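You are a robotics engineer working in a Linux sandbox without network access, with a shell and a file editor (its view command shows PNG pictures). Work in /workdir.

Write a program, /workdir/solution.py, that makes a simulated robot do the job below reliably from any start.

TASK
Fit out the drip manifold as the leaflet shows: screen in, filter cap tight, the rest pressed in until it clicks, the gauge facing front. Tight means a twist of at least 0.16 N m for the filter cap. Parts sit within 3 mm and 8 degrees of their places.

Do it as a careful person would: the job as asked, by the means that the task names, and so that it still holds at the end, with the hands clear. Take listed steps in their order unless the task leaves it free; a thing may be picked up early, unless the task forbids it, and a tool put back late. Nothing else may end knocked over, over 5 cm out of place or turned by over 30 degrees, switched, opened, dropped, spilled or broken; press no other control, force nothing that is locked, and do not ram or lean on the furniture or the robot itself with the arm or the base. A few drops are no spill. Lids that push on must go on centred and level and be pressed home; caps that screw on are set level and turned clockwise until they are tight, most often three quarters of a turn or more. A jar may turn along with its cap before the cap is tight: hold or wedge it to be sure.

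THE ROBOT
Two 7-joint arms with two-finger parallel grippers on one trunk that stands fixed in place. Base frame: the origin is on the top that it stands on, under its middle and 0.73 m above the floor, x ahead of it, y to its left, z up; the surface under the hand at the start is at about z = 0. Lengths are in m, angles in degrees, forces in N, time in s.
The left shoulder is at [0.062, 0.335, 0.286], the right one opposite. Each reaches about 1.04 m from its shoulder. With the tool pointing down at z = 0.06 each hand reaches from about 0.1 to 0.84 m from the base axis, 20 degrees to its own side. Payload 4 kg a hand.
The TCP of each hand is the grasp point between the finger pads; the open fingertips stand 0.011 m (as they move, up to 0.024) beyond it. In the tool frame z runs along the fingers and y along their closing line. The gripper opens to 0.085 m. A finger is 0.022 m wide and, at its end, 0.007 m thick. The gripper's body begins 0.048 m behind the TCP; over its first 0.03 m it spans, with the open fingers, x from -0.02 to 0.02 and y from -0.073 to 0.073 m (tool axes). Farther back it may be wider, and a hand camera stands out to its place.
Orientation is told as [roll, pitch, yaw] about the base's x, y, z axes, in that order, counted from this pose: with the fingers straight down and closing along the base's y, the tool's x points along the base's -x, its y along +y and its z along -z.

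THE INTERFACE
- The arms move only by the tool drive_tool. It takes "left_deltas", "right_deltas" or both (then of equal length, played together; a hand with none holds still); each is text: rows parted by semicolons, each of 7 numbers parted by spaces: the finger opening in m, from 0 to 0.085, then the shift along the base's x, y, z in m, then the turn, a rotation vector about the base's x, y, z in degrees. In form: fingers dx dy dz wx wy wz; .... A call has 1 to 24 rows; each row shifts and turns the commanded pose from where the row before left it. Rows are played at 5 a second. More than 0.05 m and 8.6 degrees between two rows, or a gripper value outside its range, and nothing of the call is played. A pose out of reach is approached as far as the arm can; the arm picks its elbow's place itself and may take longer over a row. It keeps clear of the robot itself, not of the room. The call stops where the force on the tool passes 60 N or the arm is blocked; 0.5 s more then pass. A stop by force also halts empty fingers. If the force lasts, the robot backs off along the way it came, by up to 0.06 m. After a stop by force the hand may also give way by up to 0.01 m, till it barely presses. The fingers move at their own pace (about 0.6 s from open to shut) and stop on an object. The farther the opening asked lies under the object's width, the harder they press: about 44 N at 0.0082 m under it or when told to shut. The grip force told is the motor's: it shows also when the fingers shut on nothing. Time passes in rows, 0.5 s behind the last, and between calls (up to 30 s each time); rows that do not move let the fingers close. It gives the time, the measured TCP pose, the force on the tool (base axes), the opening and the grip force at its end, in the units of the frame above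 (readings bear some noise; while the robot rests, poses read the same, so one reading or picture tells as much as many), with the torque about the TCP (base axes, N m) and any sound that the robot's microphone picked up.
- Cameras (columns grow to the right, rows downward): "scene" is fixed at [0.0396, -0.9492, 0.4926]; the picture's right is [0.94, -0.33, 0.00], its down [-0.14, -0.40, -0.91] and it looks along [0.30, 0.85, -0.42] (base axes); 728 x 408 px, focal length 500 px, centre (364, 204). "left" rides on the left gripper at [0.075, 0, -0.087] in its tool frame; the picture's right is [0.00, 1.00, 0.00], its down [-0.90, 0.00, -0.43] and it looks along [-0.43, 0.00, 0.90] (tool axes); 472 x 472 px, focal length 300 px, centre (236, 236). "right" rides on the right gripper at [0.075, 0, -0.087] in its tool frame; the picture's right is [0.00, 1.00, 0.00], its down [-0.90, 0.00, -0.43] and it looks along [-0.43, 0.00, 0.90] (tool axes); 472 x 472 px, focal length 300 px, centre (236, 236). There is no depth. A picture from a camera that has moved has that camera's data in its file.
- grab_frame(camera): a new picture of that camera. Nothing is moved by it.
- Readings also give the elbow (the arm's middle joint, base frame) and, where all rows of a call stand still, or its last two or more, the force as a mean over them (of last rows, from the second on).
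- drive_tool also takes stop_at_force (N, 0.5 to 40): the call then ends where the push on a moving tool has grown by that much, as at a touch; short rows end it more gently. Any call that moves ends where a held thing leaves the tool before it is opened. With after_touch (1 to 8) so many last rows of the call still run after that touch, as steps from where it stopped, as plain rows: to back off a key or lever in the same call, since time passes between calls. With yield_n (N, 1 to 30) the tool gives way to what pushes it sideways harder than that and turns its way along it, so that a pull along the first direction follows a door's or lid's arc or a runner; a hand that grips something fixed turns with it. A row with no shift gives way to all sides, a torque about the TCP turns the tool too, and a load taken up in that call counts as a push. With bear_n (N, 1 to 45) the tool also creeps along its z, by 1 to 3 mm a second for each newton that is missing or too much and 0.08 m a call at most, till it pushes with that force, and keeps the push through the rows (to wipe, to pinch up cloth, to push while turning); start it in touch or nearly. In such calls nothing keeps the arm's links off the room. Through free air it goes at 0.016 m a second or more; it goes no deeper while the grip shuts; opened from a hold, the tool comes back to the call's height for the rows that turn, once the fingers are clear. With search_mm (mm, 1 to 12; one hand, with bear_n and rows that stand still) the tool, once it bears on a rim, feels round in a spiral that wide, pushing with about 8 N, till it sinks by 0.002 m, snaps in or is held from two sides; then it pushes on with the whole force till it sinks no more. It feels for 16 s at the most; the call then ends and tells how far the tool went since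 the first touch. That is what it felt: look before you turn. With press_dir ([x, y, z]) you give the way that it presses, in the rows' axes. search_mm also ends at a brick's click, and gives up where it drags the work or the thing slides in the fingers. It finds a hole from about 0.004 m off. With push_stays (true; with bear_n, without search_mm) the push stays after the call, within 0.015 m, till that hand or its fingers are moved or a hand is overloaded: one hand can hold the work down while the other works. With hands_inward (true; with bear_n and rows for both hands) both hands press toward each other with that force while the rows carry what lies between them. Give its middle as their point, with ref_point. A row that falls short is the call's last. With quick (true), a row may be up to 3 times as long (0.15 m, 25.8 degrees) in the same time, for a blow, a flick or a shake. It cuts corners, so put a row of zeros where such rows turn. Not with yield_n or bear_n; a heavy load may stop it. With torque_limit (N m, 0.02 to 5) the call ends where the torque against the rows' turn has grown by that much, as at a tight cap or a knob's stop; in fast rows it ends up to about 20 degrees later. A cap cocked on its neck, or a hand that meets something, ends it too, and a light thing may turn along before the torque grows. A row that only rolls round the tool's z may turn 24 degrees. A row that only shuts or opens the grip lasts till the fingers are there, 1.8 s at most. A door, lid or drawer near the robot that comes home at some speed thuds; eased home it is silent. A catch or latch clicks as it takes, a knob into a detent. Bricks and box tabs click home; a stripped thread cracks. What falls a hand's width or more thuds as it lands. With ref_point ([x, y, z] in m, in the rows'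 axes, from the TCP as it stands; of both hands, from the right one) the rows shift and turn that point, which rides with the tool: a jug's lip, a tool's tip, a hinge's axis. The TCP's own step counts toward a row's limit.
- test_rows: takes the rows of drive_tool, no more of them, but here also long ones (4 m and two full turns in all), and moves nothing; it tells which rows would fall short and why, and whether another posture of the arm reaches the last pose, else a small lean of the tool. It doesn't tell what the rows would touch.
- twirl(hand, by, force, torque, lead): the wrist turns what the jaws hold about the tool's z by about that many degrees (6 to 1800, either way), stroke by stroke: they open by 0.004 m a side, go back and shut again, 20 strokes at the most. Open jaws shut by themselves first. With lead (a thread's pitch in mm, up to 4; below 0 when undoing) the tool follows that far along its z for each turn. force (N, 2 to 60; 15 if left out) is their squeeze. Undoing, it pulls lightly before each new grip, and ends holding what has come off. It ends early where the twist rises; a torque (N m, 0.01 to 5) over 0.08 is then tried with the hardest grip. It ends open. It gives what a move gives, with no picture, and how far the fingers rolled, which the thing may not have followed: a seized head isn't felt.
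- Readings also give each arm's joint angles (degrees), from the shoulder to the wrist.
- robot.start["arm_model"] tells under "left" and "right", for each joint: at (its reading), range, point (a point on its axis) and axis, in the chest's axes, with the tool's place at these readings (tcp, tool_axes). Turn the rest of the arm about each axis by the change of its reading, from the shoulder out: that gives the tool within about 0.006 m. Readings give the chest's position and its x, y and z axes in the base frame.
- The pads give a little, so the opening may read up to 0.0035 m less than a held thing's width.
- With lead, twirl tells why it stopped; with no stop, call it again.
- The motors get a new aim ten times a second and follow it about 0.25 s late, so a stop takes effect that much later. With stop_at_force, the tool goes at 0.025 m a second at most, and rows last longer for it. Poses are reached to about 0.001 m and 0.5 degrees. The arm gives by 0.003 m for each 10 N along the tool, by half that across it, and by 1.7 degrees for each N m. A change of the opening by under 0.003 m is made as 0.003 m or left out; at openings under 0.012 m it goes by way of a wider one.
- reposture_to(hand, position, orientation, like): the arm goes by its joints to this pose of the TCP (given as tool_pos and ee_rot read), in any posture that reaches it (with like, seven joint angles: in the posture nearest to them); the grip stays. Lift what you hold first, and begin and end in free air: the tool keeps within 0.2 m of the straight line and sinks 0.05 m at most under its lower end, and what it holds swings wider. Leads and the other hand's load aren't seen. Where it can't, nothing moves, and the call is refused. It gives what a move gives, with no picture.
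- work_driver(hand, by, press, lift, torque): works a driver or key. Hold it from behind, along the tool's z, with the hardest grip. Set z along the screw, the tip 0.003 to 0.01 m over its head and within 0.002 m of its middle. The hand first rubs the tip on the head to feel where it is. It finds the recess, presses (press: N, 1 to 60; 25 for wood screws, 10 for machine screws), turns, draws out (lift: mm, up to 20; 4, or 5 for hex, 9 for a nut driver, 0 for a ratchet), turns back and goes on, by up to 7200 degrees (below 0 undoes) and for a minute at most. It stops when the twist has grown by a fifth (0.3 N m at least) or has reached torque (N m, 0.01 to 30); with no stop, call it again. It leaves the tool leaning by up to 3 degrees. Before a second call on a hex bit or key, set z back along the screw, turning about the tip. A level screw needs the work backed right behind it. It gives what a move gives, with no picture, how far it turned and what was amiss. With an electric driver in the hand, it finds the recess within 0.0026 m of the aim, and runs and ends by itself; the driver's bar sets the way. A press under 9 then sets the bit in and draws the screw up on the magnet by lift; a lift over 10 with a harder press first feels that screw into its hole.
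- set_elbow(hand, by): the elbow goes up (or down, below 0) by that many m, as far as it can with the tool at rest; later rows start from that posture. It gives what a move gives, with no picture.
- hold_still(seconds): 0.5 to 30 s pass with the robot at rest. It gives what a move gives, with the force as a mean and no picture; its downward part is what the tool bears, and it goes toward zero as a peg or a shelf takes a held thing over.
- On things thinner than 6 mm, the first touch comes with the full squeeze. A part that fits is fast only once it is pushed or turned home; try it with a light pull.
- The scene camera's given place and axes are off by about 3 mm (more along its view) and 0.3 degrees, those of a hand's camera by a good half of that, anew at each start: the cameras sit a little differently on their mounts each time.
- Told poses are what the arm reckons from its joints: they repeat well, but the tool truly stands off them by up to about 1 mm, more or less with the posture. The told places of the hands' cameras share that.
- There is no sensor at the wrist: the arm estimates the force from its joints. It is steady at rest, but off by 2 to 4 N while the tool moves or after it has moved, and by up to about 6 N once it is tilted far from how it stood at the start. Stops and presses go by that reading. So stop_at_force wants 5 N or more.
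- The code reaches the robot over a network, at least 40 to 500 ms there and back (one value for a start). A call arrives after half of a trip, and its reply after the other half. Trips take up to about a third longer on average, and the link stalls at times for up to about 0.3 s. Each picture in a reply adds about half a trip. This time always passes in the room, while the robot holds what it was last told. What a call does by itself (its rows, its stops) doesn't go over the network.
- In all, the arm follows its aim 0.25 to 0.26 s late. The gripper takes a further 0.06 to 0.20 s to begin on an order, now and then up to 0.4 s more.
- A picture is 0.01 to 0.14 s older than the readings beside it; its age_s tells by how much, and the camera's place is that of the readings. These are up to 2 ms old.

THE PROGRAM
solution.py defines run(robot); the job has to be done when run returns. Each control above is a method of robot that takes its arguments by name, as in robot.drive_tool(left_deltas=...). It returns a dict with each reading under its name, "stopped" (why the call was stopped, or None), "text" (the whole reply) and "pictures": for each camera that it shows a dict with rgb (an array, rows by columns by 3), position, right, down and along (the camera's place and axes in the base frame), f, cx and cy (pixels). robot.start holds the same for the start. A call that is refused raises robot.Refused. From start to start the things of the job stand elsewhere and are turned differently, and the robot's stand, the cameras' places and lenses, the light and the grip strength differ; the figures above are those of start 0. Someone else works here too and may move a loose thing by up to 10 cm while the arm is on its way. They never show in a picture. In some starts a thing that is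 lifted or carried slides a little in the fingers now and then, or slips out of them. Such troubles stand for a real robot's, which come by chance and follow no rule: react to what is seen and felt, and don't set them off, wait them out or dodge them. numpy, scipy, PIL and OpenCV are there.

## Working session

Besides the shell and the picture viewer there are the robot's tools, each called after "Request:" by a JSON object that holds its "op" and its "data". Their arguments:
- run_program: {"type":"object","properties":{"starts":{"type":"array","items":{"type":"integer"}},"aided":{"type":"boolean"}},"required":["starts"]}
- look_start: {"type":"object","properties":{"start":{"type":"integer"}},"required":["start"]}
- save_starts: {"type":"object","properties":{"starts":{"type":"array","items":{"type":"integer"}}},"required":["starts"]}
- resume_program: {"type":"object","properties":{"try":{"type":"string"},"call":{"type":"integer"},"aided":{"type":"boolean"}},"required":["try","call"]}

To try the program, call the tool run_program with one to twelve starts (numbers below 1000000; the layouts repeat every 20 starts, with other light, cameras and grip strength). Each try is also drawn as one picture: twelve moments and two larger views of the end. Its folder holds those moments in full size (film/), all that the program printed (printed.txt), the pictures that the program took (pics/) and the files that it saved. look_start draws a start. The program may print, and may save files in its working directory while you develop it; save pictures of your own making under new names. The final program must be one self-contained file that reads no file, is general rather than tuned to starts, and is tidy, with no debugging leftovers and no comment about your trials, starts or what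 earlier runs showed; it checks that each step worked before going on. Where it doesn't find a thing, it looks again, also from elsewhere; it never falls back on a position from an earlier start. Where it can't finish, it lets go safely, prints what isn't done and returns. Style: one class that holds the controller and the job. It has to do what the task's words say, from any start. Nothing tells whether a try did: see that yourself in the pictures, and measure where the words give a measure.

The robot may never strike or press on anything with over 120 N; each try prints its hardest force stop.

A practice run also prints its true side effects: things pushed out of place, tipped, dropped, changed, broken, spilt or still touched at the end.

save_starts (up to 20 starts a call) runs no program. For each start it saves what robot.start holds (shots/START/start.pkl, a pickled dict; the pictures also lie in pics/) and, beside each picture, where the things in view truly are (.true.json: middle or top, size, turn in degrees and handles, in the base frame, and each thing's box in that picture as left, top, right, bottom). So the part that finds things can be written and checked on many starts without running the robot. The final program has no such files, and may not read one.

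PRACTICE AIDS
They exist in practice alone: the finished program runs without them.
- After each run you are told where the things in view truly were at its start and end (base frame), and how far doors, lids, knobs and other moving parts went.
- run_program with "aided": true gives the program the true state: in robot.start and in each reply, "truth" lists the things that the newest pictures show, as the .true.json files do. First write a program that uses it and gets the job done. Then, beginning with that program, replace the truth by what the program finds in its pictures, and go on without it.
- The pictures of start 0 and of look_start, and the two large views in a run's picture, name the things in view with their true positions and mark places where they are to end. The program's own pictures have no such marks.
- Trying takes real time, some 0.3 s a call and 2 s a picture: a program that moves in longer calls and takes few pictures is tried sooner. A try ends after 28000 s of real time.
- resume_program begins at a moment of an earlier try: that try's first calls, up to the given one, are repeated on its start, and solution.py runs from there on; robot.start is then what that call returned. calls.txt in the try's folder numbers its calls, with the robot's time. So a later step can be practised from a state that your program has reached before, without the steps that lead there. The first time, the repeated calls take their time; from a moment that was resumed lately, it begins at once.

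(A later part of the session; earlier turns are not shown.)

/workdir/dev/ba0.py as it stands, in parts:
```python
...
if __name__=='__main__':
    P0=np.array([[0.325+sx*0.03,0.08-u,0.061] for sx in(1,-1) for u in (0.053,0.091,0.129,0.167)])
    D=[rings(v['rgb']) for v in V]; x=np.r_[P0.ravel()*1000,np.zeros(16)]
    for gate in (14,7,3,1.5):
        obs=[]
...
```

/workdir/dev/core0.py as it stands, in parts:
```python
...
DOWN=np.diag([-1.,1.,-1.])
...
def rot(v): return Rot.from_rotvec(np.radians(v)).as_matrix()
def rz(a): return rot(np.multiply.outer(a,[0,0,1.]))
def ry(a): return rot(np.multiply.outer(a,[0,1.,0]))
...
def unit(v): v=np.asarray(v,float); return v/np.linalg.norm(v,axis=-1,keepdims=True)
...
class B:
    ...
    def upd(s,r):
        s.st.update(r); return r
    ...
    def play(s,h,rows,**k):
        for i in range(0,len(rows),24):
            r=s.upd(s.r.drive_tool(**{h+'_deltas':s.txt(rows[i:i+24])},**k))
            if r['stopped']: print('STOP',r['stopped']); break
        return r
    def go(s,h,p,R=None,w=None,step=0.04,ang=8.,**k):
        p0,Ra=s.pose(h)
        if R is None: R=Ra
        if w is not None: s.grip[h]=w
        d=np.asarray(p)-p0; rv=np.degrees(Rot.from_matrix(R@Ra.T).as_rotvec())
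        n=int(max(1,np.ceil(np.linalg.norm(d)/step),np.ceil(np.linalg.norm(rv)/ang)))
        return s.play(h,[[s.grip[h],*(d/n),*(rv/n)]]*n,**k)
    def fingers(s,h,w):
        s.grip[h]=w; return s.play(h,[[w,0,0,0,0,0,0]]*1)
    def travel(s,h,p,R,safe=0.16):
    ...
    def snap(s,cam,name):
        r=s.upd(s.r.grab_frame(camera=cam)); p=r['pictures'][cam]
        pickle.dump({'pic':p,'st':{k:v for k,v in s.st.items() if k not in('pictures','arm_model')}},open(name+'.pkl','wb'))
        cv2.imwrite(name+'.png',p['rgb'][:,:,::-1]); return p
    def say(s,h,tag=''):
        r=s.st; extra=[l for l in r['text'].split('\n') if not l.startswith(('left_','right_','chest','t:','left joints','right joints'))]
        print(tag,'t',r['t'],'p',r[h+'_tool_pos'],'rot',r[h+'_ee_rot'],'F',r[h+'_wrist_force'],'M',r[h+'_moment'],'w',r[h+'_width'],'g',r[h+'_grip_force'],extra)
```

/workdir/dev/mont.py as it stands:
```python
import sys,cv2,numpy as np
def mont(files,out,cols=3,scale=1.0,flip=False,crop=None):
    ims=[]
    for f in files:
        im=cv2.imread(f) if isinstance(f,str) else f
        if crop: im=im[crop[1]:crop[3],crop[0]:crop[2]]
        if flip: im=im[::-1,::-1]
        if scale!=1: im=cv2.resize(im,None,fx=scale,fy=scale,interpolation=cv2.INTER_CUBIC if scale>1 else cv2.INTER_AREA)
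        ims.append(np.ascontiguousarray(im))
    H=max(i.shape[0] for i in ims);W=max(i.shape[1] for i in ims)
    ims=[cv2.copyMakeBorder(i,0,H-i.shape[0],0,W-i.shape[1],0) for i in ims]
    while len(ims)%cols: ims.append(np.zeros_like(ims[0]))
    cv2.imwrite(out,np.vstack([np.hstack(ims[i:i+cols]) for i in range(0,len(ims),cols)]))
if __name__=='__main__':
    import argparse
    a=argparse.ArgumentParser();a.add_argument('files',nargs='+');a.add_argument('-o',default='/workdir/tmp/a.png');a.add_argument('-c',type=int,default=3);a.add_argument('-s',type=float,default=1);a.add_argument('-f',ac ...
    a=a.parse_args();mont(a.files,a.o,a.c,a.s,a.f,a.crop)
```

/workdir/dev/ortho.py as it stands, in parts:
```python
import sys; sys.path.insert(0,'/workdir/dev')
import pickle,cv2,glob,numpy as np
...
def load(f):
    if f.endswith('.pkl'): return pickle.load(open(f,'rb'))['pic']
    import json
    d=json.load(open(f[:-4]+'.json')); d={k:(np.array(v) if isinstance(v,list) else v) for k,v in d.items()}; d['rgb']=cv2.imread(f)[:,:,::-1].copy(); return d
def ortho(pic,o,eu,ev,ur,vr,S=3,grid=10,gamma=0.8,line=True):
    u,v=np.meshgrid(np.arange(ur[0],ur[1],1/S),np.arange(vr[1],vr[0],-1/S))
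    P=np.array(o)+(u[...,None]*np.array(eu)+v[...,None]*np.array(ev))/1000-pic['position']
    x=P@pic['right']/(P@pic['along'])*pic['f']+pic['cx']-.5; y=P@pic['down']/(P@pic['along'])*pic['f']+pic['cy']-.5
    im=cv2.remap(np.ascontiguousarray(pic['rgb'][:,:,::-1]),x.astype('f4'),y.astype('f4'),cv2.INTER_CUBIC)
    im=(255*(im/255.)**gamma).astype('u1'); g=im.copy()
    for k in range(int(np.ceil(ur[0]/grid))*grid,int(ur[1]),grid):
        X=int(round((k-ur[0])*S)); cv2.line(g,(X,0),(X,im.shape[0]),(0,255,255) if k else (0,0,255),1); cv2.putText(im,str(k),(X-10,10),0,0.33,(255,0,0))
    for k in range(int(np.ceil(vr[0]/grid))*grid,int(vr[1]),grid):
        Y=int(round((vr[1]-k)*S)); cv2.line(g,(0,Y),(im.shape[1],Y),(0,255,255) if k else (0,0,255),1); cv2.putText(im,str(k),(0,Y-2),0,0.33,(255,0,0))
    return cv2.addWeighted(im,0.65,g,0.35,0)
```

View /workdir/tmp/a.png

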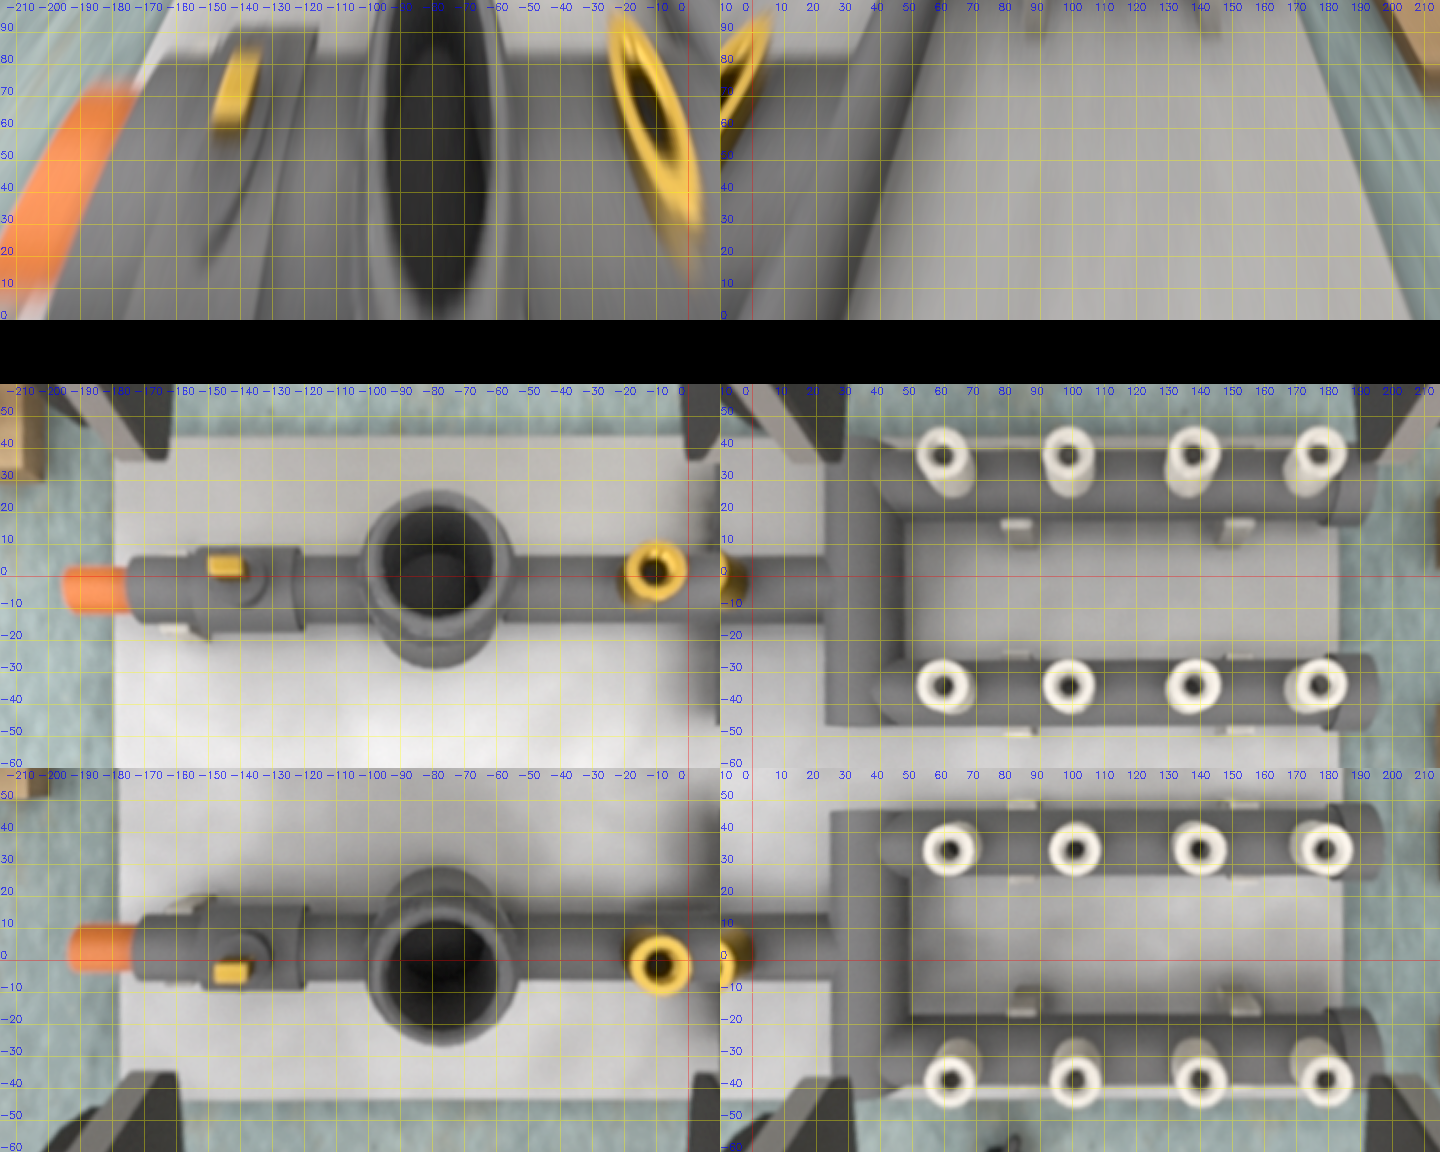

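```bash
cd /workdir; sed -i 's/0.325+sx\*0.03,0.08-u,0.061\] for sx in(1,-1) for u in (0.053,0.091,0.129,0.167)/0.325+sx*0.035,0.08-u,0.067] for sx in(1,-1) for u in (0.062,0.100,0.138,0.177)/; s/for gate in (14,7,3,1.5)/for gate in (9,4,2)/' dev/ba0.py; python3 dev/ba0.py
```

```text
77 0.45203346285074264
77 0.4520333254279699
76 0.3979927165735192
[[  35.23  -62.36   62.08]
 [  35.35 -100.45   61.86]
 [  35.36 -138.51   61.94]
 [  35.33 -176.6    62.  ]
 [ -34.77  -62.44   61.93]
 [ -34.82 -100.42   61.73]
 [ -34.8  -138.52   61.87]
 [ -34.77 -176.62   61.96]]
[[-1.093 -1.551  2.432  0.011  0.064  0.028  0.013  0.005]
 [ 0.4    0.023  1.659 -0.069  0.148  0.183  0.01   0.014]]
0 8 [-0.81  0.22] [0.21 0.16]
1 2 [0.12 0.48] [0.2  0.05]
2 8 [-0.19 -0.19] [0.21 0.12]
4 8 [ 0.46 -0.21] [0.15 0.04]
5 2 [ 0.08 -0.19] [0.03 0.17]
6 8 [0.36 0.09] [0.15 0.23]
7 2 [-0.04  0.1 ] [0.05 0.05]
8 8 [-0.23 -0.78] [0.17 0.16]
9 2 [-0.43 -0.01] [0.18 0.12]
10 8 [-0.08  0.48] [0.2  0.13]
11 2 [-0.01 -0.15] [0.15 0.16]
12 8 [0.19 0.47] [0.11 0.15]
14 8 [ 0.2 -0.1] [0.1 0.1]
15 2 [ 0.07 -0.52] [0.1  0.25]
```

```bash
cd /workdir; cat > dev/fit0.py <<'E'
import sys; sys.path.insert(0,'/workdir/dev')
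from ortho import *
from scipy.spatial import ConvexHull
from scipy.optimize import least_squares
TONES={'black':(50,48,48),'grey':(85,85,88),'plate':(170,168,168),'white':(215,210,200),'brass':(200,150,40),'orange':(235,115,55),'red':(200,50,42),'blue':(60,100,190),'green':(45,140,60),'yellow':(210,160,30),'mesh':(140,140,140),'wood':(185,145,95),'hole':(25,25,25)}
def solid(tone,v):
    v=np.array(v,float)/1000
    return tone,v,np.unique(ConvexHull(v).equations.round(7),axis=0)
def turned(tone,prof,at=(0,0),axis=2,n=32):
    a=np.arange(n)*2*np.pi/n
    v=np.array([[at[0]+r*np.cos(t),at[1]+r*np.sin(t),z] for z,r in prof for t in a])
    return solid(tone,v[:,{2:[0,1,2],0:[2,0,1],1:[0,2,1]}[axis]])
def rod(tone,z0,z1,r,at=(0,0),axis=2,n=32): return turned(tone,[(z0,r),(z1,r)],at,axis,n)
def block(tone,x,y,z): return solid(tone,[[a,b,c] for a in x for b in y for c in z])
def cam(pic,c=np.zeros(8)):
    C=np.array([pic['right'],pic['down'],pic['along']]); C=Rot.from_matrix(C).as_matrix()
    return dict(o=pic['position']+c[:3]/1000@C,C=rot(c[3:6]).T@C,f=pic['f']*(1+c[6]),c=np.array([pic['cx']-.5,pic['cy']-.5]),img=pic.get('img'))
def proj(k,P):
    X=(P-k['o'])@k['C'].T
    return X[...,:2]/X[...,2:]*k['f']+k['c']
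def cast(model,o,D):
    T=np.full((len(model)+1,len(D)),9.)
    T[-1]=8
    for i,(_,_,pl) in enumerate(model):
        den=D@pl[:,:3].T; den[den==0]=1e-12; t=-(pl[:,:3]@o+pl[:,3])/den
        a=np.where(den<0,t,-9).max(1); b=np.where(den>0,t,9).min(1)
        T[i]=np.where((a<b)&(a>0),a,9)
    return T.argmin(0)
def outline(model,k,R,t,step=2.0,only=None):
    o=(k['o']-t)@R; kk=dict(k,o=o,C=k['C']@R); S=[]
    for i,(_,v,_) in enumerate(model):
        if only is not None and i not in only: continue
        if ((v-o)@kk['C'][2]).min()<0.02: continue
        u=proj(kk,v); h=cv2.convexHull(u.astype('f4'),returnPoints=False)[:,0]; g=np.roll(h,-1)
        e=u[g]-u[h]; L=np.linalg.norm(e,axis=1)+1e-9; c=np.r_[0,np.cumsum(L)]; s=np.arange(step/2,c[-1],step); j=np.searchsorted(c,s)-1
        w=((s-c[j])/L[j])[:,None]
        S.append(np.c_[np.full(len(j),i),h[j],g[j],w,e[j,1]/L[j],-e[j,0]/L[j],v[h[j]]*(1-w)+v[g[j]]*w])
    if not S: return np.zeros((0,11))
    S=np.vstack(S); u=proj(kk,S[:,6:9]); ok=((u>6)&(u<466)).all(1); S=S[ok]; u=u[ok]
    ray=lambda x:np.c_[(x-k['c'])/k['f'],np.ones(len(x))]@kk['C']
    a=cast(model,o,ray(u-0.1*S[:,4:6])); b=cast(model,o,ray(u+1.0*S[:,4:6])); tn=np.array([m[0] for m in model]+[''])
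    ok=(a==S[:,0])&(tn[a]!=tn[b])
    return np.c_[S,b,b][ok]
def edges(model,k,R,t,S,reach):
    u=proj(k,S[:,6:9]@R.T+t); n=S[:,4:6]; s=np.arange(-reach-1.5,reach+1.6,0.5)
    X=(u[:,None]+s[:,None]*n[:,None]).astype('f4'); I=cv2.remap(k['img'],X[...,0],X[...,1],cv2.INTER_CUBIC,borderMode=cv2.BORDER_REPLICATE)
    col=np.array([TONES[m[0]] for m in model]+[(0,0,0)],float); b=S[:,9].astype(int)
    out=np.where((b==len(model))[:,None],I[:,-3:].mean(1),col[b]); d=unit(col[S[:,0].astype(int)]-out+1e-6)
    f=(I*d[:,None]).sum(2); g=f[:,:-2]-f[:,2:]; j=g[:,1:-1].argmax(1)+1; r=np.arange(len(j))
    a,m,c=g[r,j-1],g[r,j],g[r,j+1]; ok=(m>=a)&(m>=c)&(m>5)
    off=s[j+1]+0.25*(a-c)/np.minimum(a-2*m+c,-1e-6)
    return u+off[:,None]*n,np.where(ok,np.minimum(m/25,1),0)
def draw(model,k,R,t,Z=3,pad=12,size=None):
    S=outline(model,k,R,t,1.0); u=proj(k,S[:,6:9]@R.T+t); lo=np.maximum(u.min(0)-pad,0).astype(int); hi=(u.max(0)+pad).astype(int)
    im=k['img'][lo[1]:hi[1],lo[0]:hi[0],::-1].clip(0,255).astype('u1')
    if size: Z=size/max(im.shape[:2])
    im=cv2.resize(im,None,fx=Z,fy=Z,interpolation=cv2.INTER_CUBIC)
    for x in (u-lo+.5)*Z-.5: cv2.circle(im,tuple(np.round(x).astype(int)),0,(255,0,255),-1)
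    return im
def geomfit(build,g0,views,pose,x0,reaches=(4,3,2,1.5,1.5),sig=None,camof=None,only=None):
    """fit geometry g (dict) and pose params x jointly"""
    keys=list(g0); z=np.r_[[g0[k] for k in keys],x0]; z0=z.copy(); ng=len(keys)
    sg=np.r_[np.full(ng,3.),sig]
    for reach in reaches:
        model=build(dict(zip(keys,z[:ng]))); obs=[]
        for i,v in enumerate(views):
            k=camof(i,z[ng:]); R,t=pose(i,z[ng:]); S=outline(model,k,R,t,only=only)
            if len(S): obs.append((i,S,*edges(model,k,R,t,S,reach)))
        def res(z):
            m=build(dict(zip(keys,z[:ng]))); V=np.vstack([s[1] for s in m]); st=np.cumsum([0]+[len(s[1]) for s in m]); out=[]
            for i,S,e,w in obs:
                b=st[S[:,0].astype(int)]; P=V[b+S[:,1].astype(int)]*(1-S[:,3:4])+V[b+S[:,2].astype(int)]*S[:,3:4]
                R,t=pose(i,z[ng:]); out.append(((proj(camof(i,z[ng:]),P@R.T+t)-e)*S[:,4:6]).sum(1)*w)
            return np.r_[np.concatenate(out),(z-z0)/sg]
        for it in range(2):
            r=res(z); J=np.array([(res(z+0.01*e)-r)/0.01 for e in np.eye(len(z))]).T
            W=1/(1+(r/(reach/3))**2); W[-len(z):]=1
            z=z-np.linalg.solve(J.T@(J*W[:,None]),J.T@(r*W))
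    print('rms',np.median(np.abs(r[:-len(z)])).round(3),{k:round(float(v),2) for k,v in zip(keys,z)})
    return dict(zip(keys,z[:ng])),z[ng:]
E
cat > dev/g_man.py <<'E'
from fit0 import *
fs=sorted(glob.glob('/workdir/runs/007_start16/m??*.pkl')); V=[load(f) for f in fs]; H=[int('right' in f) for f in fs]
for v in V: v['img']=v['rgb'].astype('f4')
def build(g):
    m=[block('plate',(-200,200),(-65,65),(9,g['pz']))]
    for v in (35,-35):
        for u in (62,100,138,176):
            m+=[rod('white',g['az']+9,g['tz'],g['tr'],(u+g['du'],v),n=16),rod('hole',g['tz'],g['tz']+.1,g['hr'],(u+g['du'],v),n=16)]
        m+=[rod('grey',38,g['ce'],g['pr'],(v,g['az']),0,16),rod('grey',g['c0'],g['ce'],g['cr'],(v,g['az']),0,16)]
    m+=[rod('grey',-47,47,g['xr'],(g['xu'],g['az']),1,16),rod('grey',g['i1'],38,g['pr'],(0,g['az']),0,16),rod('orange',g['i0'],g['i1'],g['ir'],(0,g['az']),0,16)]
    m+=[rod('grey',g['vu']-17,g['vu']+17,g['vr'],(0,g['az']),0,16),rod('grey',50,g['sz0'],9,(g['vu'],0),n=16),block('brass',(g['vu']-g['sx'],g['vu']+g['sx']),(-g['sy'],g['sy']),(g['sz0'],g['sz']))]
    m+=[rod('brass',g['az']+9,g['gz'],g['gr'],(g['gu'],0),n=16),rod('hole',g['gz'],g['gz']+.1,g['gh'],(g['gu'],0),n=16)]
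    m+=[rod('grey',g['b0'],g['b1'],g['br'],(g['bu'],0)),rod('grey',g['b1'],g['bz'],g['nr'],(g['bu'],0)),rod('hole',g['bz'],g['bz']+.1,g['bh'],(g['bu'],0))]
    return m
g=dict(pz=15,az=40,tz=65,tr=8,hr=3.3,du=0,ce=199,pr=11,c0=187,cr=12.5,xr=12,xu=31,i1=-182,i0=-202,ir=8,vu=-140,vr=14,sz0=60,sx=5,sy=3,sz=70,gz=65,gr=9,gu=-12,gh=4.5,b0=18,b1=62,br=24,bu=-78,bz=77,nr=21,bh=16)
def pose(i,x): return rz(-90.),np.array([0.325,0.08,0])+x[16+3*i:19+3*i]/1000
camof=lambda i,x: cam(V[i],x[8*H[i]:8*H[i]+8]*[1,1,1,1,1,1,.01,0])
c=np.load('/workdir/tmp/cal007.npy')*[1,1,1,1,1,1,100,0]
g,x=geomfit(build,g,V,pose,np.r_[c.ravel(),np.zeros(48)],(6,4,3,2,2),np.r_[np.tile([2,2,2,.3,.3,.3,1,1],2),np.full(48,0.1)],camof)
print(x[:16].reshape(2,8).round(2)); print(x[16:].reshape(-1,3).round(1).T); np.save('/workdir/tmp/cal007b.npy',x[:16].reshape(2,8))
mont([draw(build(g),camof(i,x),*pose(i,x),size=720) for i in (0,1,11,14)],'/workdir/tmp/a.png',2)
E
cd dev; time python3 g_man.py
```

```text
rms 0.183 {'pz': 15.05, 'az': 42.26, 'tz': 65.39, 'tr': 7.73, 'hr': 3.18, 'du': 0.51, 'ce': 198.68, 'pr': 11.36, 'c0': 186.65, 'cr': 13.38, 'xr': 12.83, 'xu': 30.52, 'i1': -177.54, 'i0': -199.64, 'ir': 7.88, 'vu': -140.29, 'vr': 14.31, 'sz0': 65.1, 'sx': 3.66, 'sy': 2.48, 'sz': 72.45, 'gz': 66.07, 'gr': 8.96, 'gu': -11.48, 'gh': 5.53, 'b0': 17.19, 'b1': 65.91, 'br': 23.82, 'bu': -77.56, 'bz': 74.66, 'nr': 20.99, 'bh': 16.22}
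[[-0.5  -0.27  5.2   0.16 -0.1   0.11 -1.07  0.  ]
 [ 0.51  1.41  5.74  0.13  0.12  0.09 -1.98  0.  ]]
[[ 0.2 -0.1  0.3  0.3  0.2 -0.   0.1  0.4  0.5  0.9  0.6  0.5  0.5  0.8
   0.4  0.8]
 [ 0.3  0.1  0.1 -0.   0.2  0.3  0.  -0.  -0.5 -0.2 -0.1 -0.4 -0.4 -0.3
  -0.2 -0.5]
 [ 0.1  0.1  0.  -0.1 -0.1 -0.1  0.2 -0.1  0.1  0.1 -0.2 -0.1  0.1 -0.1
   0.   0.1]]
real	0m14.982s
user	0m15.893s
sys	0m0.224s
```

View /workdir/tmp/a.png

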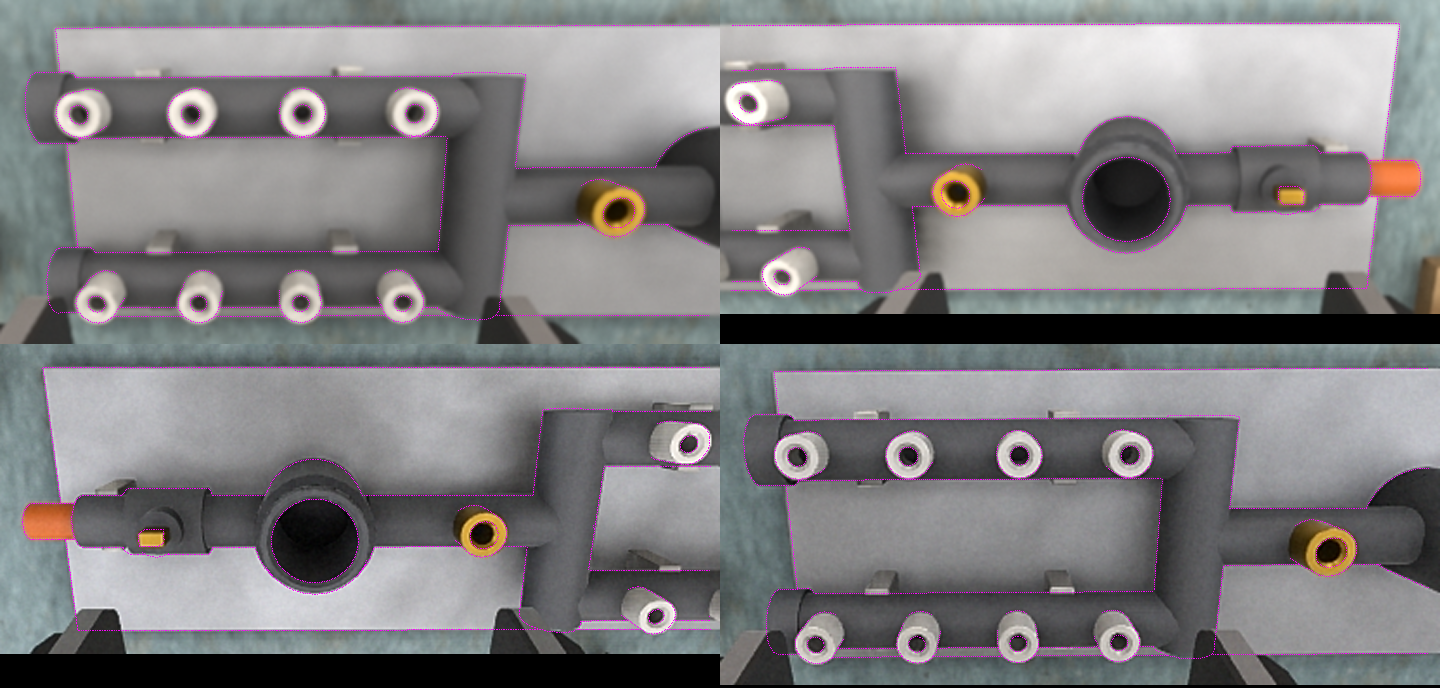

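```bash
cd /workdir
cat >> dev/core0.py <<'E'
    def tr(s,name,near=None):
        l=[t for t in s.st['truth'] if t['name']==name]
        if near is not None: l.sort(key=lambda t:np.linalg.norm(np.array(t['centre'])-near))
        if l: print('   truth',name,l[0]['centre'],'yaw',l[0]['yaw'],'tilt',l[0]['tilt'],l[0]['foot_top_z'])
    def press(s,h,n,rows=8,**k):
        r=s.play(h,[[s.grip[h],0,0,0,0,0,0]]*rows,bear_n=n,**k); s.say(h,f'press{n}'); return r
    def touch(s,h,d,f=6,step=0.002):
        n=int(np.ceil(d/step)); r=s.play(h,[[s.grip[h],0,0,-d/n,0,0,0]]*n,stop_at_force=f); s.say(h,'touch'); return r
def tip(w): return (24.3-57.15*(1-np.sqrt(1-((w*500-5.6)/57.15)**2)))/1000
E
cat dev/core0.py > solution.py; cat >> solution.py <<'E'
def run(robot):
    b=B(robot); h='left'
    M=lambda u,v,z: np.array([0.325+v/1000,0.08-u/1000,z/1000])
    b.travel('right',[0.35,-0.45,0.25],rz(-90)@DOWN)
    R=rz(90)@DOWN
    b.grip[h]=0.05
    b.travel(h,[0.395,0.43,0.16],R); b.go(h,[0.395,0.43,0.071-0.008+tip(0.03)]); b.fingers(h,0.026); b.say(h,'grip')
    b.go(h,[0.395,0.43,0.19]); b.snap(h,'screen_held'); b.tr('filter screen')
    b.travel(h,M(-78,0,175),R,0.19); b.snap(h,'screen_over'); b.go(h,M(-78,0,112)); b.say(h); b.touch(h,0.03); b.snap(h,'screen_in'); b.tr('filter screen')
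    b.fingers(h,0.045); b.say(h); b.go(h,M(-78,0,170)); b.snap(h,'screen_left'); b.tr('filter screen')
    # cap (tilted grasp not needed? try)
    b.grip[h]=0.075
    R=rz(45)@DOWN
    b.travel(h,[0.285,0.43,0.16],R); b.snap(h,'cap0'); b.go(h,[0.285,0.43,0.041-0.02+tip(0.052)]); b.say(h); b.fingers(h,0.047); b.say(h,'grip')
    b.go(h,[0.285,0.43,0.16]); b.snap(h,'cap_held'); b.tr('filter cap')
    R=rz(180)@DOWN
    b.travel(h,M(-78,0,160),R); b.go(h,M(-78,0,125)); b.snap(h,'cap_over'); b.touch(h,0.04); b.snap(h,'cap_on'); b.tr('filter cap')
    b.upd(robot.twirl(hand=h,by=720,force=20,torque=0.25,lead=3)); b.say(h,'twirl'); b.snap(h,'cap_tw'); b.tr('filter cap'); b.tr('drip manifold')
E
```

```text
(no output)
```

Request:
{"op": "run_program", "data": {"starts": [16], "aided": true}}

```text
start 16: the program ran to its end; ended at 87 s after 27 calls; force stops 0; side effects: none; picture: runs/008_start16/film.png
truly, at the start (base frame, m): drip manifold middle [0.325, 0.08, 0.043], turned -90.0 degrees; filter screen middle [0.395, 0.43, 0.04], turned -90.0 degrees; filter cap middle [0.285, 0.43, 0.025], turned -90.0 degrees; valve handle middle [0.215, 0.36, 0.017], turned -156.0 degrees; pressure gauge middle [0.395, 0.34, 0.045], turned -90.0 degrees; blue dripper middle [0.445, -0.232, 0.019], turned 56.0 degrees; green dripper middle [0.231, 0.01, 0.019], turned -11.0 degrees; black stopper middle [0.382, -0.329, 0.017], turned -15.0 degrees; yellow dripper middle [0.308, -0.257, 0.019], turned -20.0 degrees; yellow dripper middle [0.327, -0.312, 0.019], turned -26.0 degrees; blue dripper middle [0.275, -0.316, 0.03], turned -90.0 degrees; green dripper middle [0.479, -0.164, 0.019], turned 175.0 degrees; black stopper middle [0.24, -0.329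, 0.017], turned -51.0 degrees; manifold leaflet middle [0.648, 0.08, 0.138], turned -90.0 degrees; manifold work board middle [0.375, 0.08, 0.012], turned -90.0 degrees; blue cloth middle [0.289, -0.439, 0.017], its own corners [[0.275, -0.434, 0.001], [0.342, -0.455, 0.001], [0.406, -0.406, 0.001], [0.214, -0.384, 0.001]], 28% lying open
truly, at the end (base frame, m): drip manifold middle [0.326, 0.08, 0.043], turned -90.0 degrees; filter cap middle [0.326, 0.158, 0.086], turned 44.0 degrees; valve handle middle [0.215, 0.36, 0.017], turned -156.0 degrees; pressure gauge middle [0.395, 0.34, 0.045], turned -90.0 degrees; blue dripper middle [0.423, -0.316, 0.019], turned -28.0 degrees; green dripper middle [0.211, 0.036, 0.018], turned 70.0 degrees; black stopper middle [0.384, -0.33, 0.017], turned -24.0 degrees; yellow dripper middle [0.304, -0.234, 0.018], turned 58.0 degrees; yellow dripper middle [0.328, -0.311, 0.019], turned 45.0 degrees; blue dripper middle [0.275, -0.316, 0.03], turned -90.0 degrees; green dripper middle [0.538, -0.141, 0.018], turned 95.0 degrees; black stopper middle [0.242, -0.33, 0.017], turned -39.0 degrees; manifold work board middle [0.375, 0.08, 0.012], turned -90.0 degrees; blue cloth middle [0.289, -0.439, 0.017], its own corners [[0.275, -0.434, 0.001], [0.342, -0.455, 0.001], [0.406, -0.406, 0.001], [0.214, -0.384, 0.001]], 28% lying open; manifold leaflet middle [0.648, 0.08, 0.138], turned -90.0 degrees
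1.   0.3] 0.2
grip t 9.4 p [0.3951, 0.4287, 0.0866] rot [0.1, 0.1, 89.8] F [0.5, 0.7, -0.4] M [-0.15, 0.18, -0.04] w 0.0304 g 19.6 []
   truth filter screen [0.395, 0.431, 0.144] yaw -90.0 tilt 0 [0.113, 0.175]
left t 13.7 q [ 23  12 -12 121   4  47  53] [-33  10 120   0  50  57] sw -4 err [-0.2  0.  -1. ] 0.3
 t 15.0 p [0.3253, 0.1578, 0.1119] rot [0.0, -0.1, 90.3] F [0.6, -1.7, 0.6] M [0.24, 0.07, -0.03] w 0.0304 g 19.3 []
STOP stopped in row 6 (left hand): the force on the tool changed by as much as was asked; the commanded pose now lies on the row's line, as far along as the tool got
touch t 16.9 p [0.3258, 0.1577, 0.1064] rot [0.0, -0.2, 90.4] F [0.1, 0.1, 0.6] M [-0.06, -0.05, -0.12] w 0.0304 g 19.4 ["stopped in row 6 (left hand): the force on the tool changed by as much as was asked; the commanded pose now lies on the row's line, as far along as the tool got"]
   truth filter screen [0.326, 0.159, 0.06] yaw -89.0 tilt 0 [0.029, 0.091]
 t 18.3 p [0.3258, 0.1583, 0.1065] rot [0.0, -0.2, 90.4] F [0.2, -0.2, -0.1] M [-0.02, -0.04, -0.09] w 0.0452 g 0.1 []
   truth filter screen [0.326, 0.159, 0.06] yaw -90.0 tilt 0 [0.029, 0.091]
left t 22.2 q [-76  12 -58 132  15  42 142] [ 24   5 133   0  41 159] sw -13 err [-0.6 -0.5 -1.1] 0.2
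 t 23.9 p [0.2852, 0.4302, 0.0416] rot [0.0, 0.0, 44.8] F [-1.3, 0.7, -0.3] M [-0.17, -0.26, -0.12] w 0.0751 g 0.1 []
grip t 25.0 p [0.2851, 0.4303, 0.0416] rot [0.0, -0.1, 44.8] F [-1.7, 0.9, -0.4] M [-0.18, -0.29, -0.11] w 0.0504 g 20.2 []
   truth filter cap [0.285, 0.43, 0.144] yaw -90.0 tilt 0 [0.128, 0.16]
left t 31.4 q [  9  16 -29 122  11  45 -45] [-33  13 123   0  44 -33] sw -10 err [-0.4 -0.6 -0.3] 0.2
STOP stopped in row 11 (left hand): the force on the tool changed by as much as was asked; the commanded pose now lies on the row's line, as far along as the tool got
touch t 35.4 p [0.325, 0.1581, 0.1074] rot [-0.1, 0.1, 179.8] F [-1.7, 0.3, -0.8] M [-0.18, -0.3, -0.03] w 0.0504 g 19.8 ["stopped in row 11 (left hand): the force on the tool changed by as much as was asked; the commanded pose now lies on the row's line, as far along as the tool got"]
   truth filter cap [0.326, 0.158, 0.091] yaw 44.0 tilt 0 [0.075, 0.107]
twirl t 87.1 p [0.3265, 0.1584, 0.1023] rot [-0.1, 0.1, -0.3] F [0.2, 0.1, 0.1] M [-0.04, 0.0, -0.1] w 0.0744 g 0.0 ['fingers rolled: 720.0', 'strokes: 5']
   truth filter cap [0.326, 0.158, 0.086] yaw 44.0 tilt 0 [0.07, 0.102]
   truth drip manifold [0.326, 0.08, 0.043] yaw -90.0 tilt 0 [0.009, 0.077]
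```

```bash
cd /workdir/runs/008_start16; ls film; python3 ../../dev/mont.py film/*.* -c 3 --crop 200 130 640 290 
```

```text
00_0s.png
01_7s.png
02_7s.png
03_14s.png
04_19s.png
05_19s.png
06_25s.png
07_25s.png
08_31s.png
09_87s.png
10_87s.png
11_87s.png
```

View /workdir/tmp/a.png

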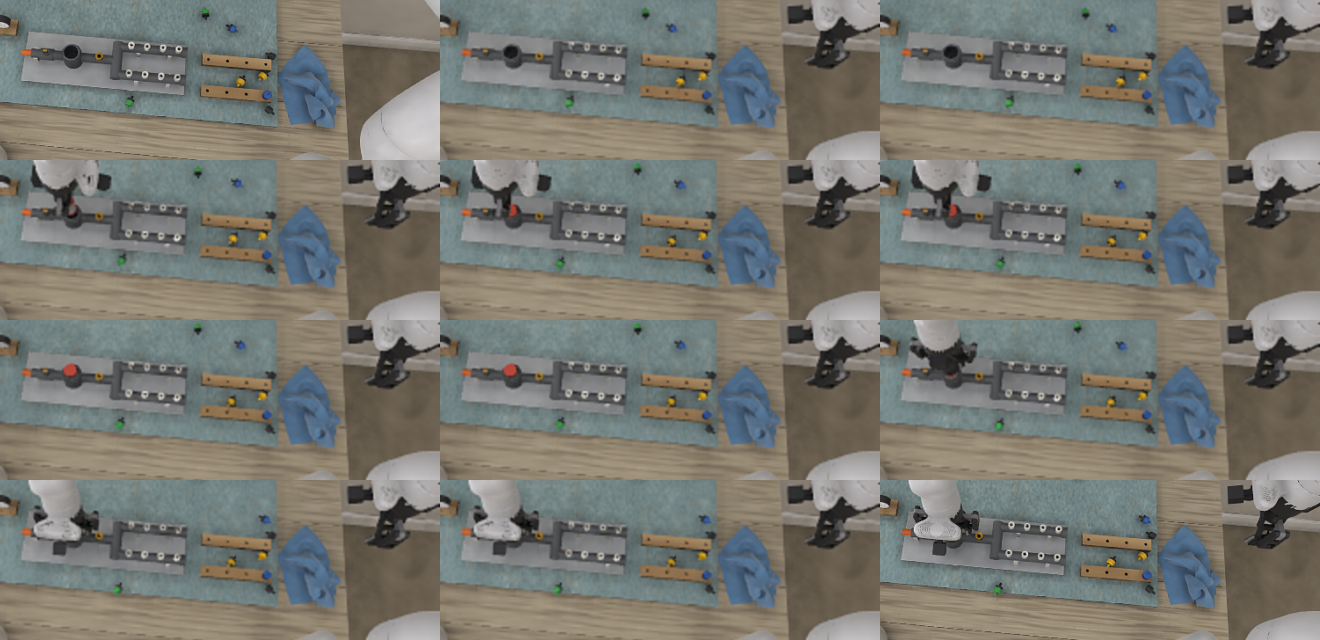

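```bash
cd /workdir; cat dev/core0.py > solution.py; cat >> solution.py <<'E'
def run(robot):
    b=B(robot); h='left'
    def log(tag):
        print(tag,'%.0f'%b.st['t'],' '.join('%s(%.0f,%.0f,%.0f y%.0f)'%(t['name'][:3],*(np.array(t['centre'])*1000),t['yaw']) for t in b.st['truth'] if 'dripper' in t['name'] or 'stopper' in t['name']))
    def wait(tag,n,s):
        for i in range(n): b.upd(robot.hold_still(seconds=s)); log(tag)
    b.travel('right',[0.35,-0.45,0.25],rz(-90)@DOWN)
    R=rz(90)@DOWN
    b.grip[h]=0.05
    b.travel(h,[0.395,0.43,0.16],R); wait('idle',1,10); b.go(h,[0.395,0.43,0.071-0.008+tip(0.03)]); wait('near',2,5); b.fingers(h,0.026); wait('grip',3,5)
    b.fingers(h,0.05); b.go(h,[0.395,0.43,0.19]); wait('free',2,5); wait('free',8,30)
E
```

```text
(no output)
```

Request:
{"op": "run_program", "data": {"starts": [16], "aided": true}}

```text
start 16: the program ran to its end; ended at 308 s after 22 calls; force stops 0; side effects: none; picture: runs/009_start16/film.png
truly, at the start (base frame, m): drip manifold middle [0.325, 0.08, 0.043], turned -90.0 degrees; filter screen middle [0.395, 0.43, 0.04], turned -90.0 degrees; filter cap middle [0.285, 0.43, 0.025], turned -90.0 degrees; valve handle middle [0.215, 0.36, 0.017], turned -156.0 degrees; pressure gauge middle [0.395, 0.34, 0.045], turned -90.0 degrees; blue dripper middle [0.445, -0.232, 0.019], turned 56.0 degrees; green dripper middle [0.231, 0.01, 0.019], turned -11.0 degrees; black stopper middle [0.382, -0.329, 0.017], turned -15.0 degrees; yellow dripper middle [0.308, -0.257, 0.019], turned -20.0 degrees; yellow dripper middle [0.327, -0.312, 0.019], turned -26.0 degrees; blue dripper middle [0.275, -0.316, 0.03], turned -90.0 degrees; green dripper middle [0.479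, -0.164, 0.019], turned 175.0 degrees; black stopper middle [0.24, -0.329, 0.017], turned -51.0 degrees; manifold leaflet middle [0.648, 0.08, 0.138], turned -90.0 degrees; manifold work board middle [0.375, 0.08, 0.012], turned -90.0 degrees; blue cloth middle [0.289, -0.439, 0.017], its own corners [[0.275, -0.434, 0.001], [0.342, -0.455, 0.001], [0.406, -0.406, 0.001], [0.214, -0.384, 0.001]], 28% lying open
truly, at the end (base frame, m): drip manifold middle [0.325, 0.08, 0.043], turned -90.0 degrees; filter screen middle [0.395, 0.43, 0.04], turned -90.0 degrees; filter cap middle [0.285, 0.43, 0.025], turned -90.0 degrees; valve handle middle [0.215, 0.36, 0.017], turned -156.0 degrees; pressure gauge middle [0.395, 0.34, 0.045], turned -90.0 degrees; blue dripper middle [0.444, -0.275, 0.019], turned -28.0 degrees; green dripper middle [0.211, 0.036, 0.018], turned 70.0 degrees; black stopper middle [0.384, -0.33, 0.017], turned -24.0 degrees; yellow dripper middle [0.304, -0.233, 0.019], turned 59.0 degrees; yellow dripper middle [0.327, -0.312, 0.019], turned 46.0 degrees; blue dripper middle [0.275, -0.316, 0.03], turned -90.0 degrees; green dripper middle [0.515, -0.142, 0.019], turned 95.0 degrees; black stopper middle [0.242, -0.33, 0.017], turned -39.0 degrees; blue cloth middle [0.289, -0.439, 0.017], its own corners [[0.275, -0.434, 0.001], [0.342, -0.455, 0.001], [0.406, -0.406, 0.001], [0.214, -0.384, 0.001]], 28% lying open; manifold work board middle [0.375, 0.08, 0.012], turned -90.0 degrees; manifold leaflet middle [0.648, 0.08, 0.138], turned -90.0 degrees
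ar 30 blu(445,-232,19 y56) gre(231,10,19 y-11) bla(382,-329,17 y-15) yel(308,-257,19 y-20) yel(327,-312,19 y-26) blu(275,-316,30 y-90) gre(479,-164,19 y175) bla(240,-329,17 y-51)
grip 37 blu(457,-252,19 y-28) gre(226,32,19 y70) bla(384,-330,17 y-24) yel(307,-235,19 y59) yel(327,-312,19 y46) blu(275,-316,30 y-90) gre(489,-144,19 y95) bla(242,-330,17 y-39)
grip 43 blu(451,-261,19 y-28) gre(216,36,19 y70) bla(384,-330,17 y-24) yel(305,-233,19 y59) yel(327,-312,19 y46) blu(275,-316,30 y-90) gre(500,-143,19 y95) bla(242,-330,17 y-39)
grip 49 blu(446,-271,19 y-28) gre(211,36,18 y70) bla(384,-330,17 y-24) yel(305,-233,19 y59) yel(327,-312,19 y46) blu(275,-316,30 y-90) gre(511,-142,19 y95) bla(242,-330,17 y-39)
free 57 blu(444,-275,19 y-28) gre(211,36,18 y70) bla(384,-330,17 y-24) yel(304,-233,19 y59) yel(327,-312,19 y46) blu(275,-316,30 y-90) gre(515,-142,19 y95) bla(242,-330,17 y-39)
free 62 blu(444,-275,19 y-28) gre(211,36,18 y70) bla(384,-330,17 y-24) yel(304,-233,19 y59) yel(327,-312,19 y46) blu(275,-316,30 y-90) gre(515,-142,19 y95) bla(242,-330,17 y-39)
free 93 blu(444,-275,19 y-28) gre(211,36,18 y70) bla(384,-330,17 y-24) yel(304,-233,19 y59) yel(327,-312,19 y46) blu(275,-316,30 y-90) gre(515,-142,19 y95) bla(242,-330,17 y-39)
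free 124 blu(444,-275,19 y-28) gre(211,36,18 y70) bla(384,-330,17 y-24) yel(304,-233,19 y59) yel(327,-312,19 y46) blu(275,-316,30 y-90) gre(515,-142,19 y95) bla(242,-330,17 y-39)
free 155 blu(444,-275,19 y-28) gre(211,36,18 y70) bla(384,-330,17 y-24) yel(304,-233,19 y59) yel(327,-312,19 y46) blu(275,-316,30 y-90) gre(515,-142,19 y95) bla(242,-330,17 y-39)
free 185 blu(444,-275,19 y-28) gre(211,36,18 y70) bla(384,-330,17 y-24) yel(304,-233,19 y59) yel(327,-312,19 y46) blu(275,-316,30 y-90) gre(515,-142,19 y95) bla(242,-330,17 y-39)
free 216 blu(444,-275,19 y-28) gre(211,36,18 y70) bla(384,-330,17 y-24) yel(304,-233,19 y59) yel(327,-312,19 y46) blu(275,-316,30 y-90) gre(515,-142,19 y95) bla(242,-330,17 y-39)
free 247 blu(444,-275,19 y-28) gre(211,36,18 y70) bla(384,-330,17 y-24) yel(304,-233,19 y59) yel(327,-312,19 y46) blu(275,-316,30 y-90) gre(515,-142,19 y95) bla(242,-330,17 y-39)
free 277 blu(444,-275,19 y-28) gre(211,36,18 y70) bla(384,-330,17 y-24) yel(304,-233,19 y59) yel(327,-312,19 y46) blu(275,-316,30 y-90) gre(515,-142,19 y95) bla(242,-330,17 y-39)
free 308 blu(444,-275,19 y-28) gre(211,36,18 y70) bla(384,-330,17 y-24) yel(304,-233,19 y59) yel(327,-312,19 y46) blu(275,-316,30 y-90) gre(515,-142,19 y95) bla(242,-330,17 y-39)
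```

```bash
cd /workdir; cat runs/009_start16/printed.txt
```

```text
right t 3.2 q [-41   6 -20 112   2  62 110] [ -22    5  113    0   62 -112] sw 3 err [-0.2  0.5 -0.3] 0.2
left t 6.5 q [-15  17   2 117  -1  46 108] [ 17  17 117   0  46 107] sw -0 err [-0.1  1.   0.3] 0.2
idle 17 blu(445,-232,19 y56) gre(231,10,19 y-11) bla(382,-329,17 y-15) yel(308,-257,19 y-20) yel(327,-312,19 y-26) blu(275,-316,30 y-90) gre(479,-164,19 y175) bla(240,-329,17 y-51)
near 24 blu(445,-232,19 y56) gre(231,10,19 y-11) bla(382,-329,17 y-15) yel(308,-257,19 y-20) yel(327,-312,19 y-26) blu(275,-316,30 y-90) gre(479,-164,19 y175) bla(240,-329,17 y-51)
near 30 blu(445,-232,19 y56) gre(231,10,19 y-11) bla(382,-329,17 y-15) yel(308,-257,19 y-20) yel(327,-312,19 y-26) blu(275,-316,30 y-90) gre(479,-164,19 y175) bla(240,-329,17 y-51)
grip 37 blu(457,-252,19 y-28) gre(226,32,19 y70) bla(384,-330,17 y-24) yel(307,-235,19 y59) yel(327,-312,19 y46) blu(275,-316,30 y-90) gre(489,-144,19 y95) bla(242,-330,17 y-39)
grip 43 blu(451,-261,19 y-28) gre(216,36,19 y70) bla(384,-330,17 y-24) yel(305,-233,19 y59) yel(327,-312,19 y46) blu(275,-316,30 y-90) gre(500,-143,19 y95) bla(242,-330,17 y-39)
grip 49 blu(446,-271,19 y-28) gre(211,36,18 y70) bla(384,-330,17 y-24) yel(305,-233,19 y59) yel(327,-312,19 y46) blu(275,-316,30 y-90) gre(511,-142,19 y95) bla(242,-330,17 y-39)
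free 57 blu(444,-275,19 y-28) gre(211,36,18 y70) bla(384,-330,17 y-24) yel(304,-233,19 y59) yel(327,-312,19 y46) blu(275,-316,30 y-90) gre(515,-142,19 y95) bla(242,-330,17 y-39)
free 62 blu(444,-275,19 y-28) gre(211,36,18 y70) bla(384,-330,17 y-24) yel(304,-233,19 y59) yel(327,-312,19 y46) blu(275,-316,30 y-90) gre(515,-142,19 y95) bla(242,-330,17 y-39)
free 93 blu(444,-275,19 y-28) gre(211,36,18 y70) bla(384,-330,17 y-24) yel(304,-233,19 y59) yel(327,-312,19 y46) blu(275,-316,30 y-90) gre(515,-142,19 y95) bla(242,-330,17 y-39)
free 124 blu(444,-275,19 y-28) gre(211,36,18 y70) bla(384,-330,17 y-24) yel(304,-233,19 y59) yel(327,-312,19 y46) blu(275,-316,30 y-90) gre(515,-142,19 y95) bla(242,-330,17 y-39)
free 155 blu(444,-275,19 y-28) gre(211,36,18 y70) bla(384,-330,17 y-24) yel(304,-233,19 y59) yel(327,-312,19 y46) blu(275,-316,30 y-90) gre(515,-142,19 y95) bla(242,-330,17 y-39)
free 185 blu(444,-275,19 y-28) gre(211,36,18 y70) bla(384,-330,17 y-24) yel(304,-233,19 y59) yel(327,-312,19 y46) blu(275,-316,30 y-90) gre(515,-142,19 y95) bla(242,-330,17 y-39)
free 216 blu(444,-275,19 y-28) gre(211,36,18 y70) bla(384,-330,17 y-24) yel(304,-233,19 y59) yel(327,-312,19 y46) blu(275,-316,30 y-90) gre(515,-142,19 y95) bla(242,-330,17 y-39)
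free 247 blu(444,-275,19 y-28) gre(211,36,18 y70) bla(384,-330,17 y-24) yel(304,-233,19 y59) yel(327,-312,19 y46) blu(275,-316,30 y-90) gre(515,-142,19 y95) bla(242,-330,17 y-39)
free 277 blu(444,-275,19 y-28) gre(211,36,18 y70) bla(384,-330,17 y-24) yel(304,-233,19 y59) yel(327,-312,19 y46) blu(275,-316,30 y-90) gre(515,-142,19 y95) bla(242,-330,17 y-39)
free 308 blu(444,-275,19 y-28) gre(211,36,18 y70) bla(384,-330,17 y-24) yel(304,-233,19 y59) yel(327,-312,19 y46) blu(275,-316,30 y-90) gre(515,-142,19 y95) bla(242,-330,17 y-39)
```

```bash
cd /workdir
cat dev/core0.py > solution.py; cat >> solution.py <<'E'
def run(robot):
    b=B(robot); h='left'
    def log(tag):
        print(tag,'%.0f'%b.st['t'],' '.join('%s(%.0f,%.0f,%.0f y%.0f)'%(t['name'][:2],*(np.array(t['centre'])*1000),t['yaw']) for t in b.st['truth'] if 'dripper' in t['name'] or 'stopper' in t['name']))
    def wait(tag,n,s):
        for i in range(n): b.upd(robot.hold_still(seconds=s)); log(tag)
    T={t['name']:np.array(t['centre']) for t in robot.start['truth']}; s=T['filter screen']; c=T['manifold work board']
    b.travel('right',[c[0]-0.02,c[1]-0.32,0.22],rz(-90)@ry(20)@DOWN)
    R=rz(90)@DOWN
    b.grip[h]=0.05
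    b.travel(h,[*s[:2],0.16],R);  b.go(h,[*s[:2],0.071-0.008+tip(0.03)]); b.snap('right','r0'); log('0'); b.fingers(h,0.026); log('1')
    for i in range(1,4):
        b.snap('right',f'r{i}'); wait('g',1,1)
    wait('g',1,10); wait('g',6,30); b.snap('right',f'r4')
E
```

```text
(no output)
```

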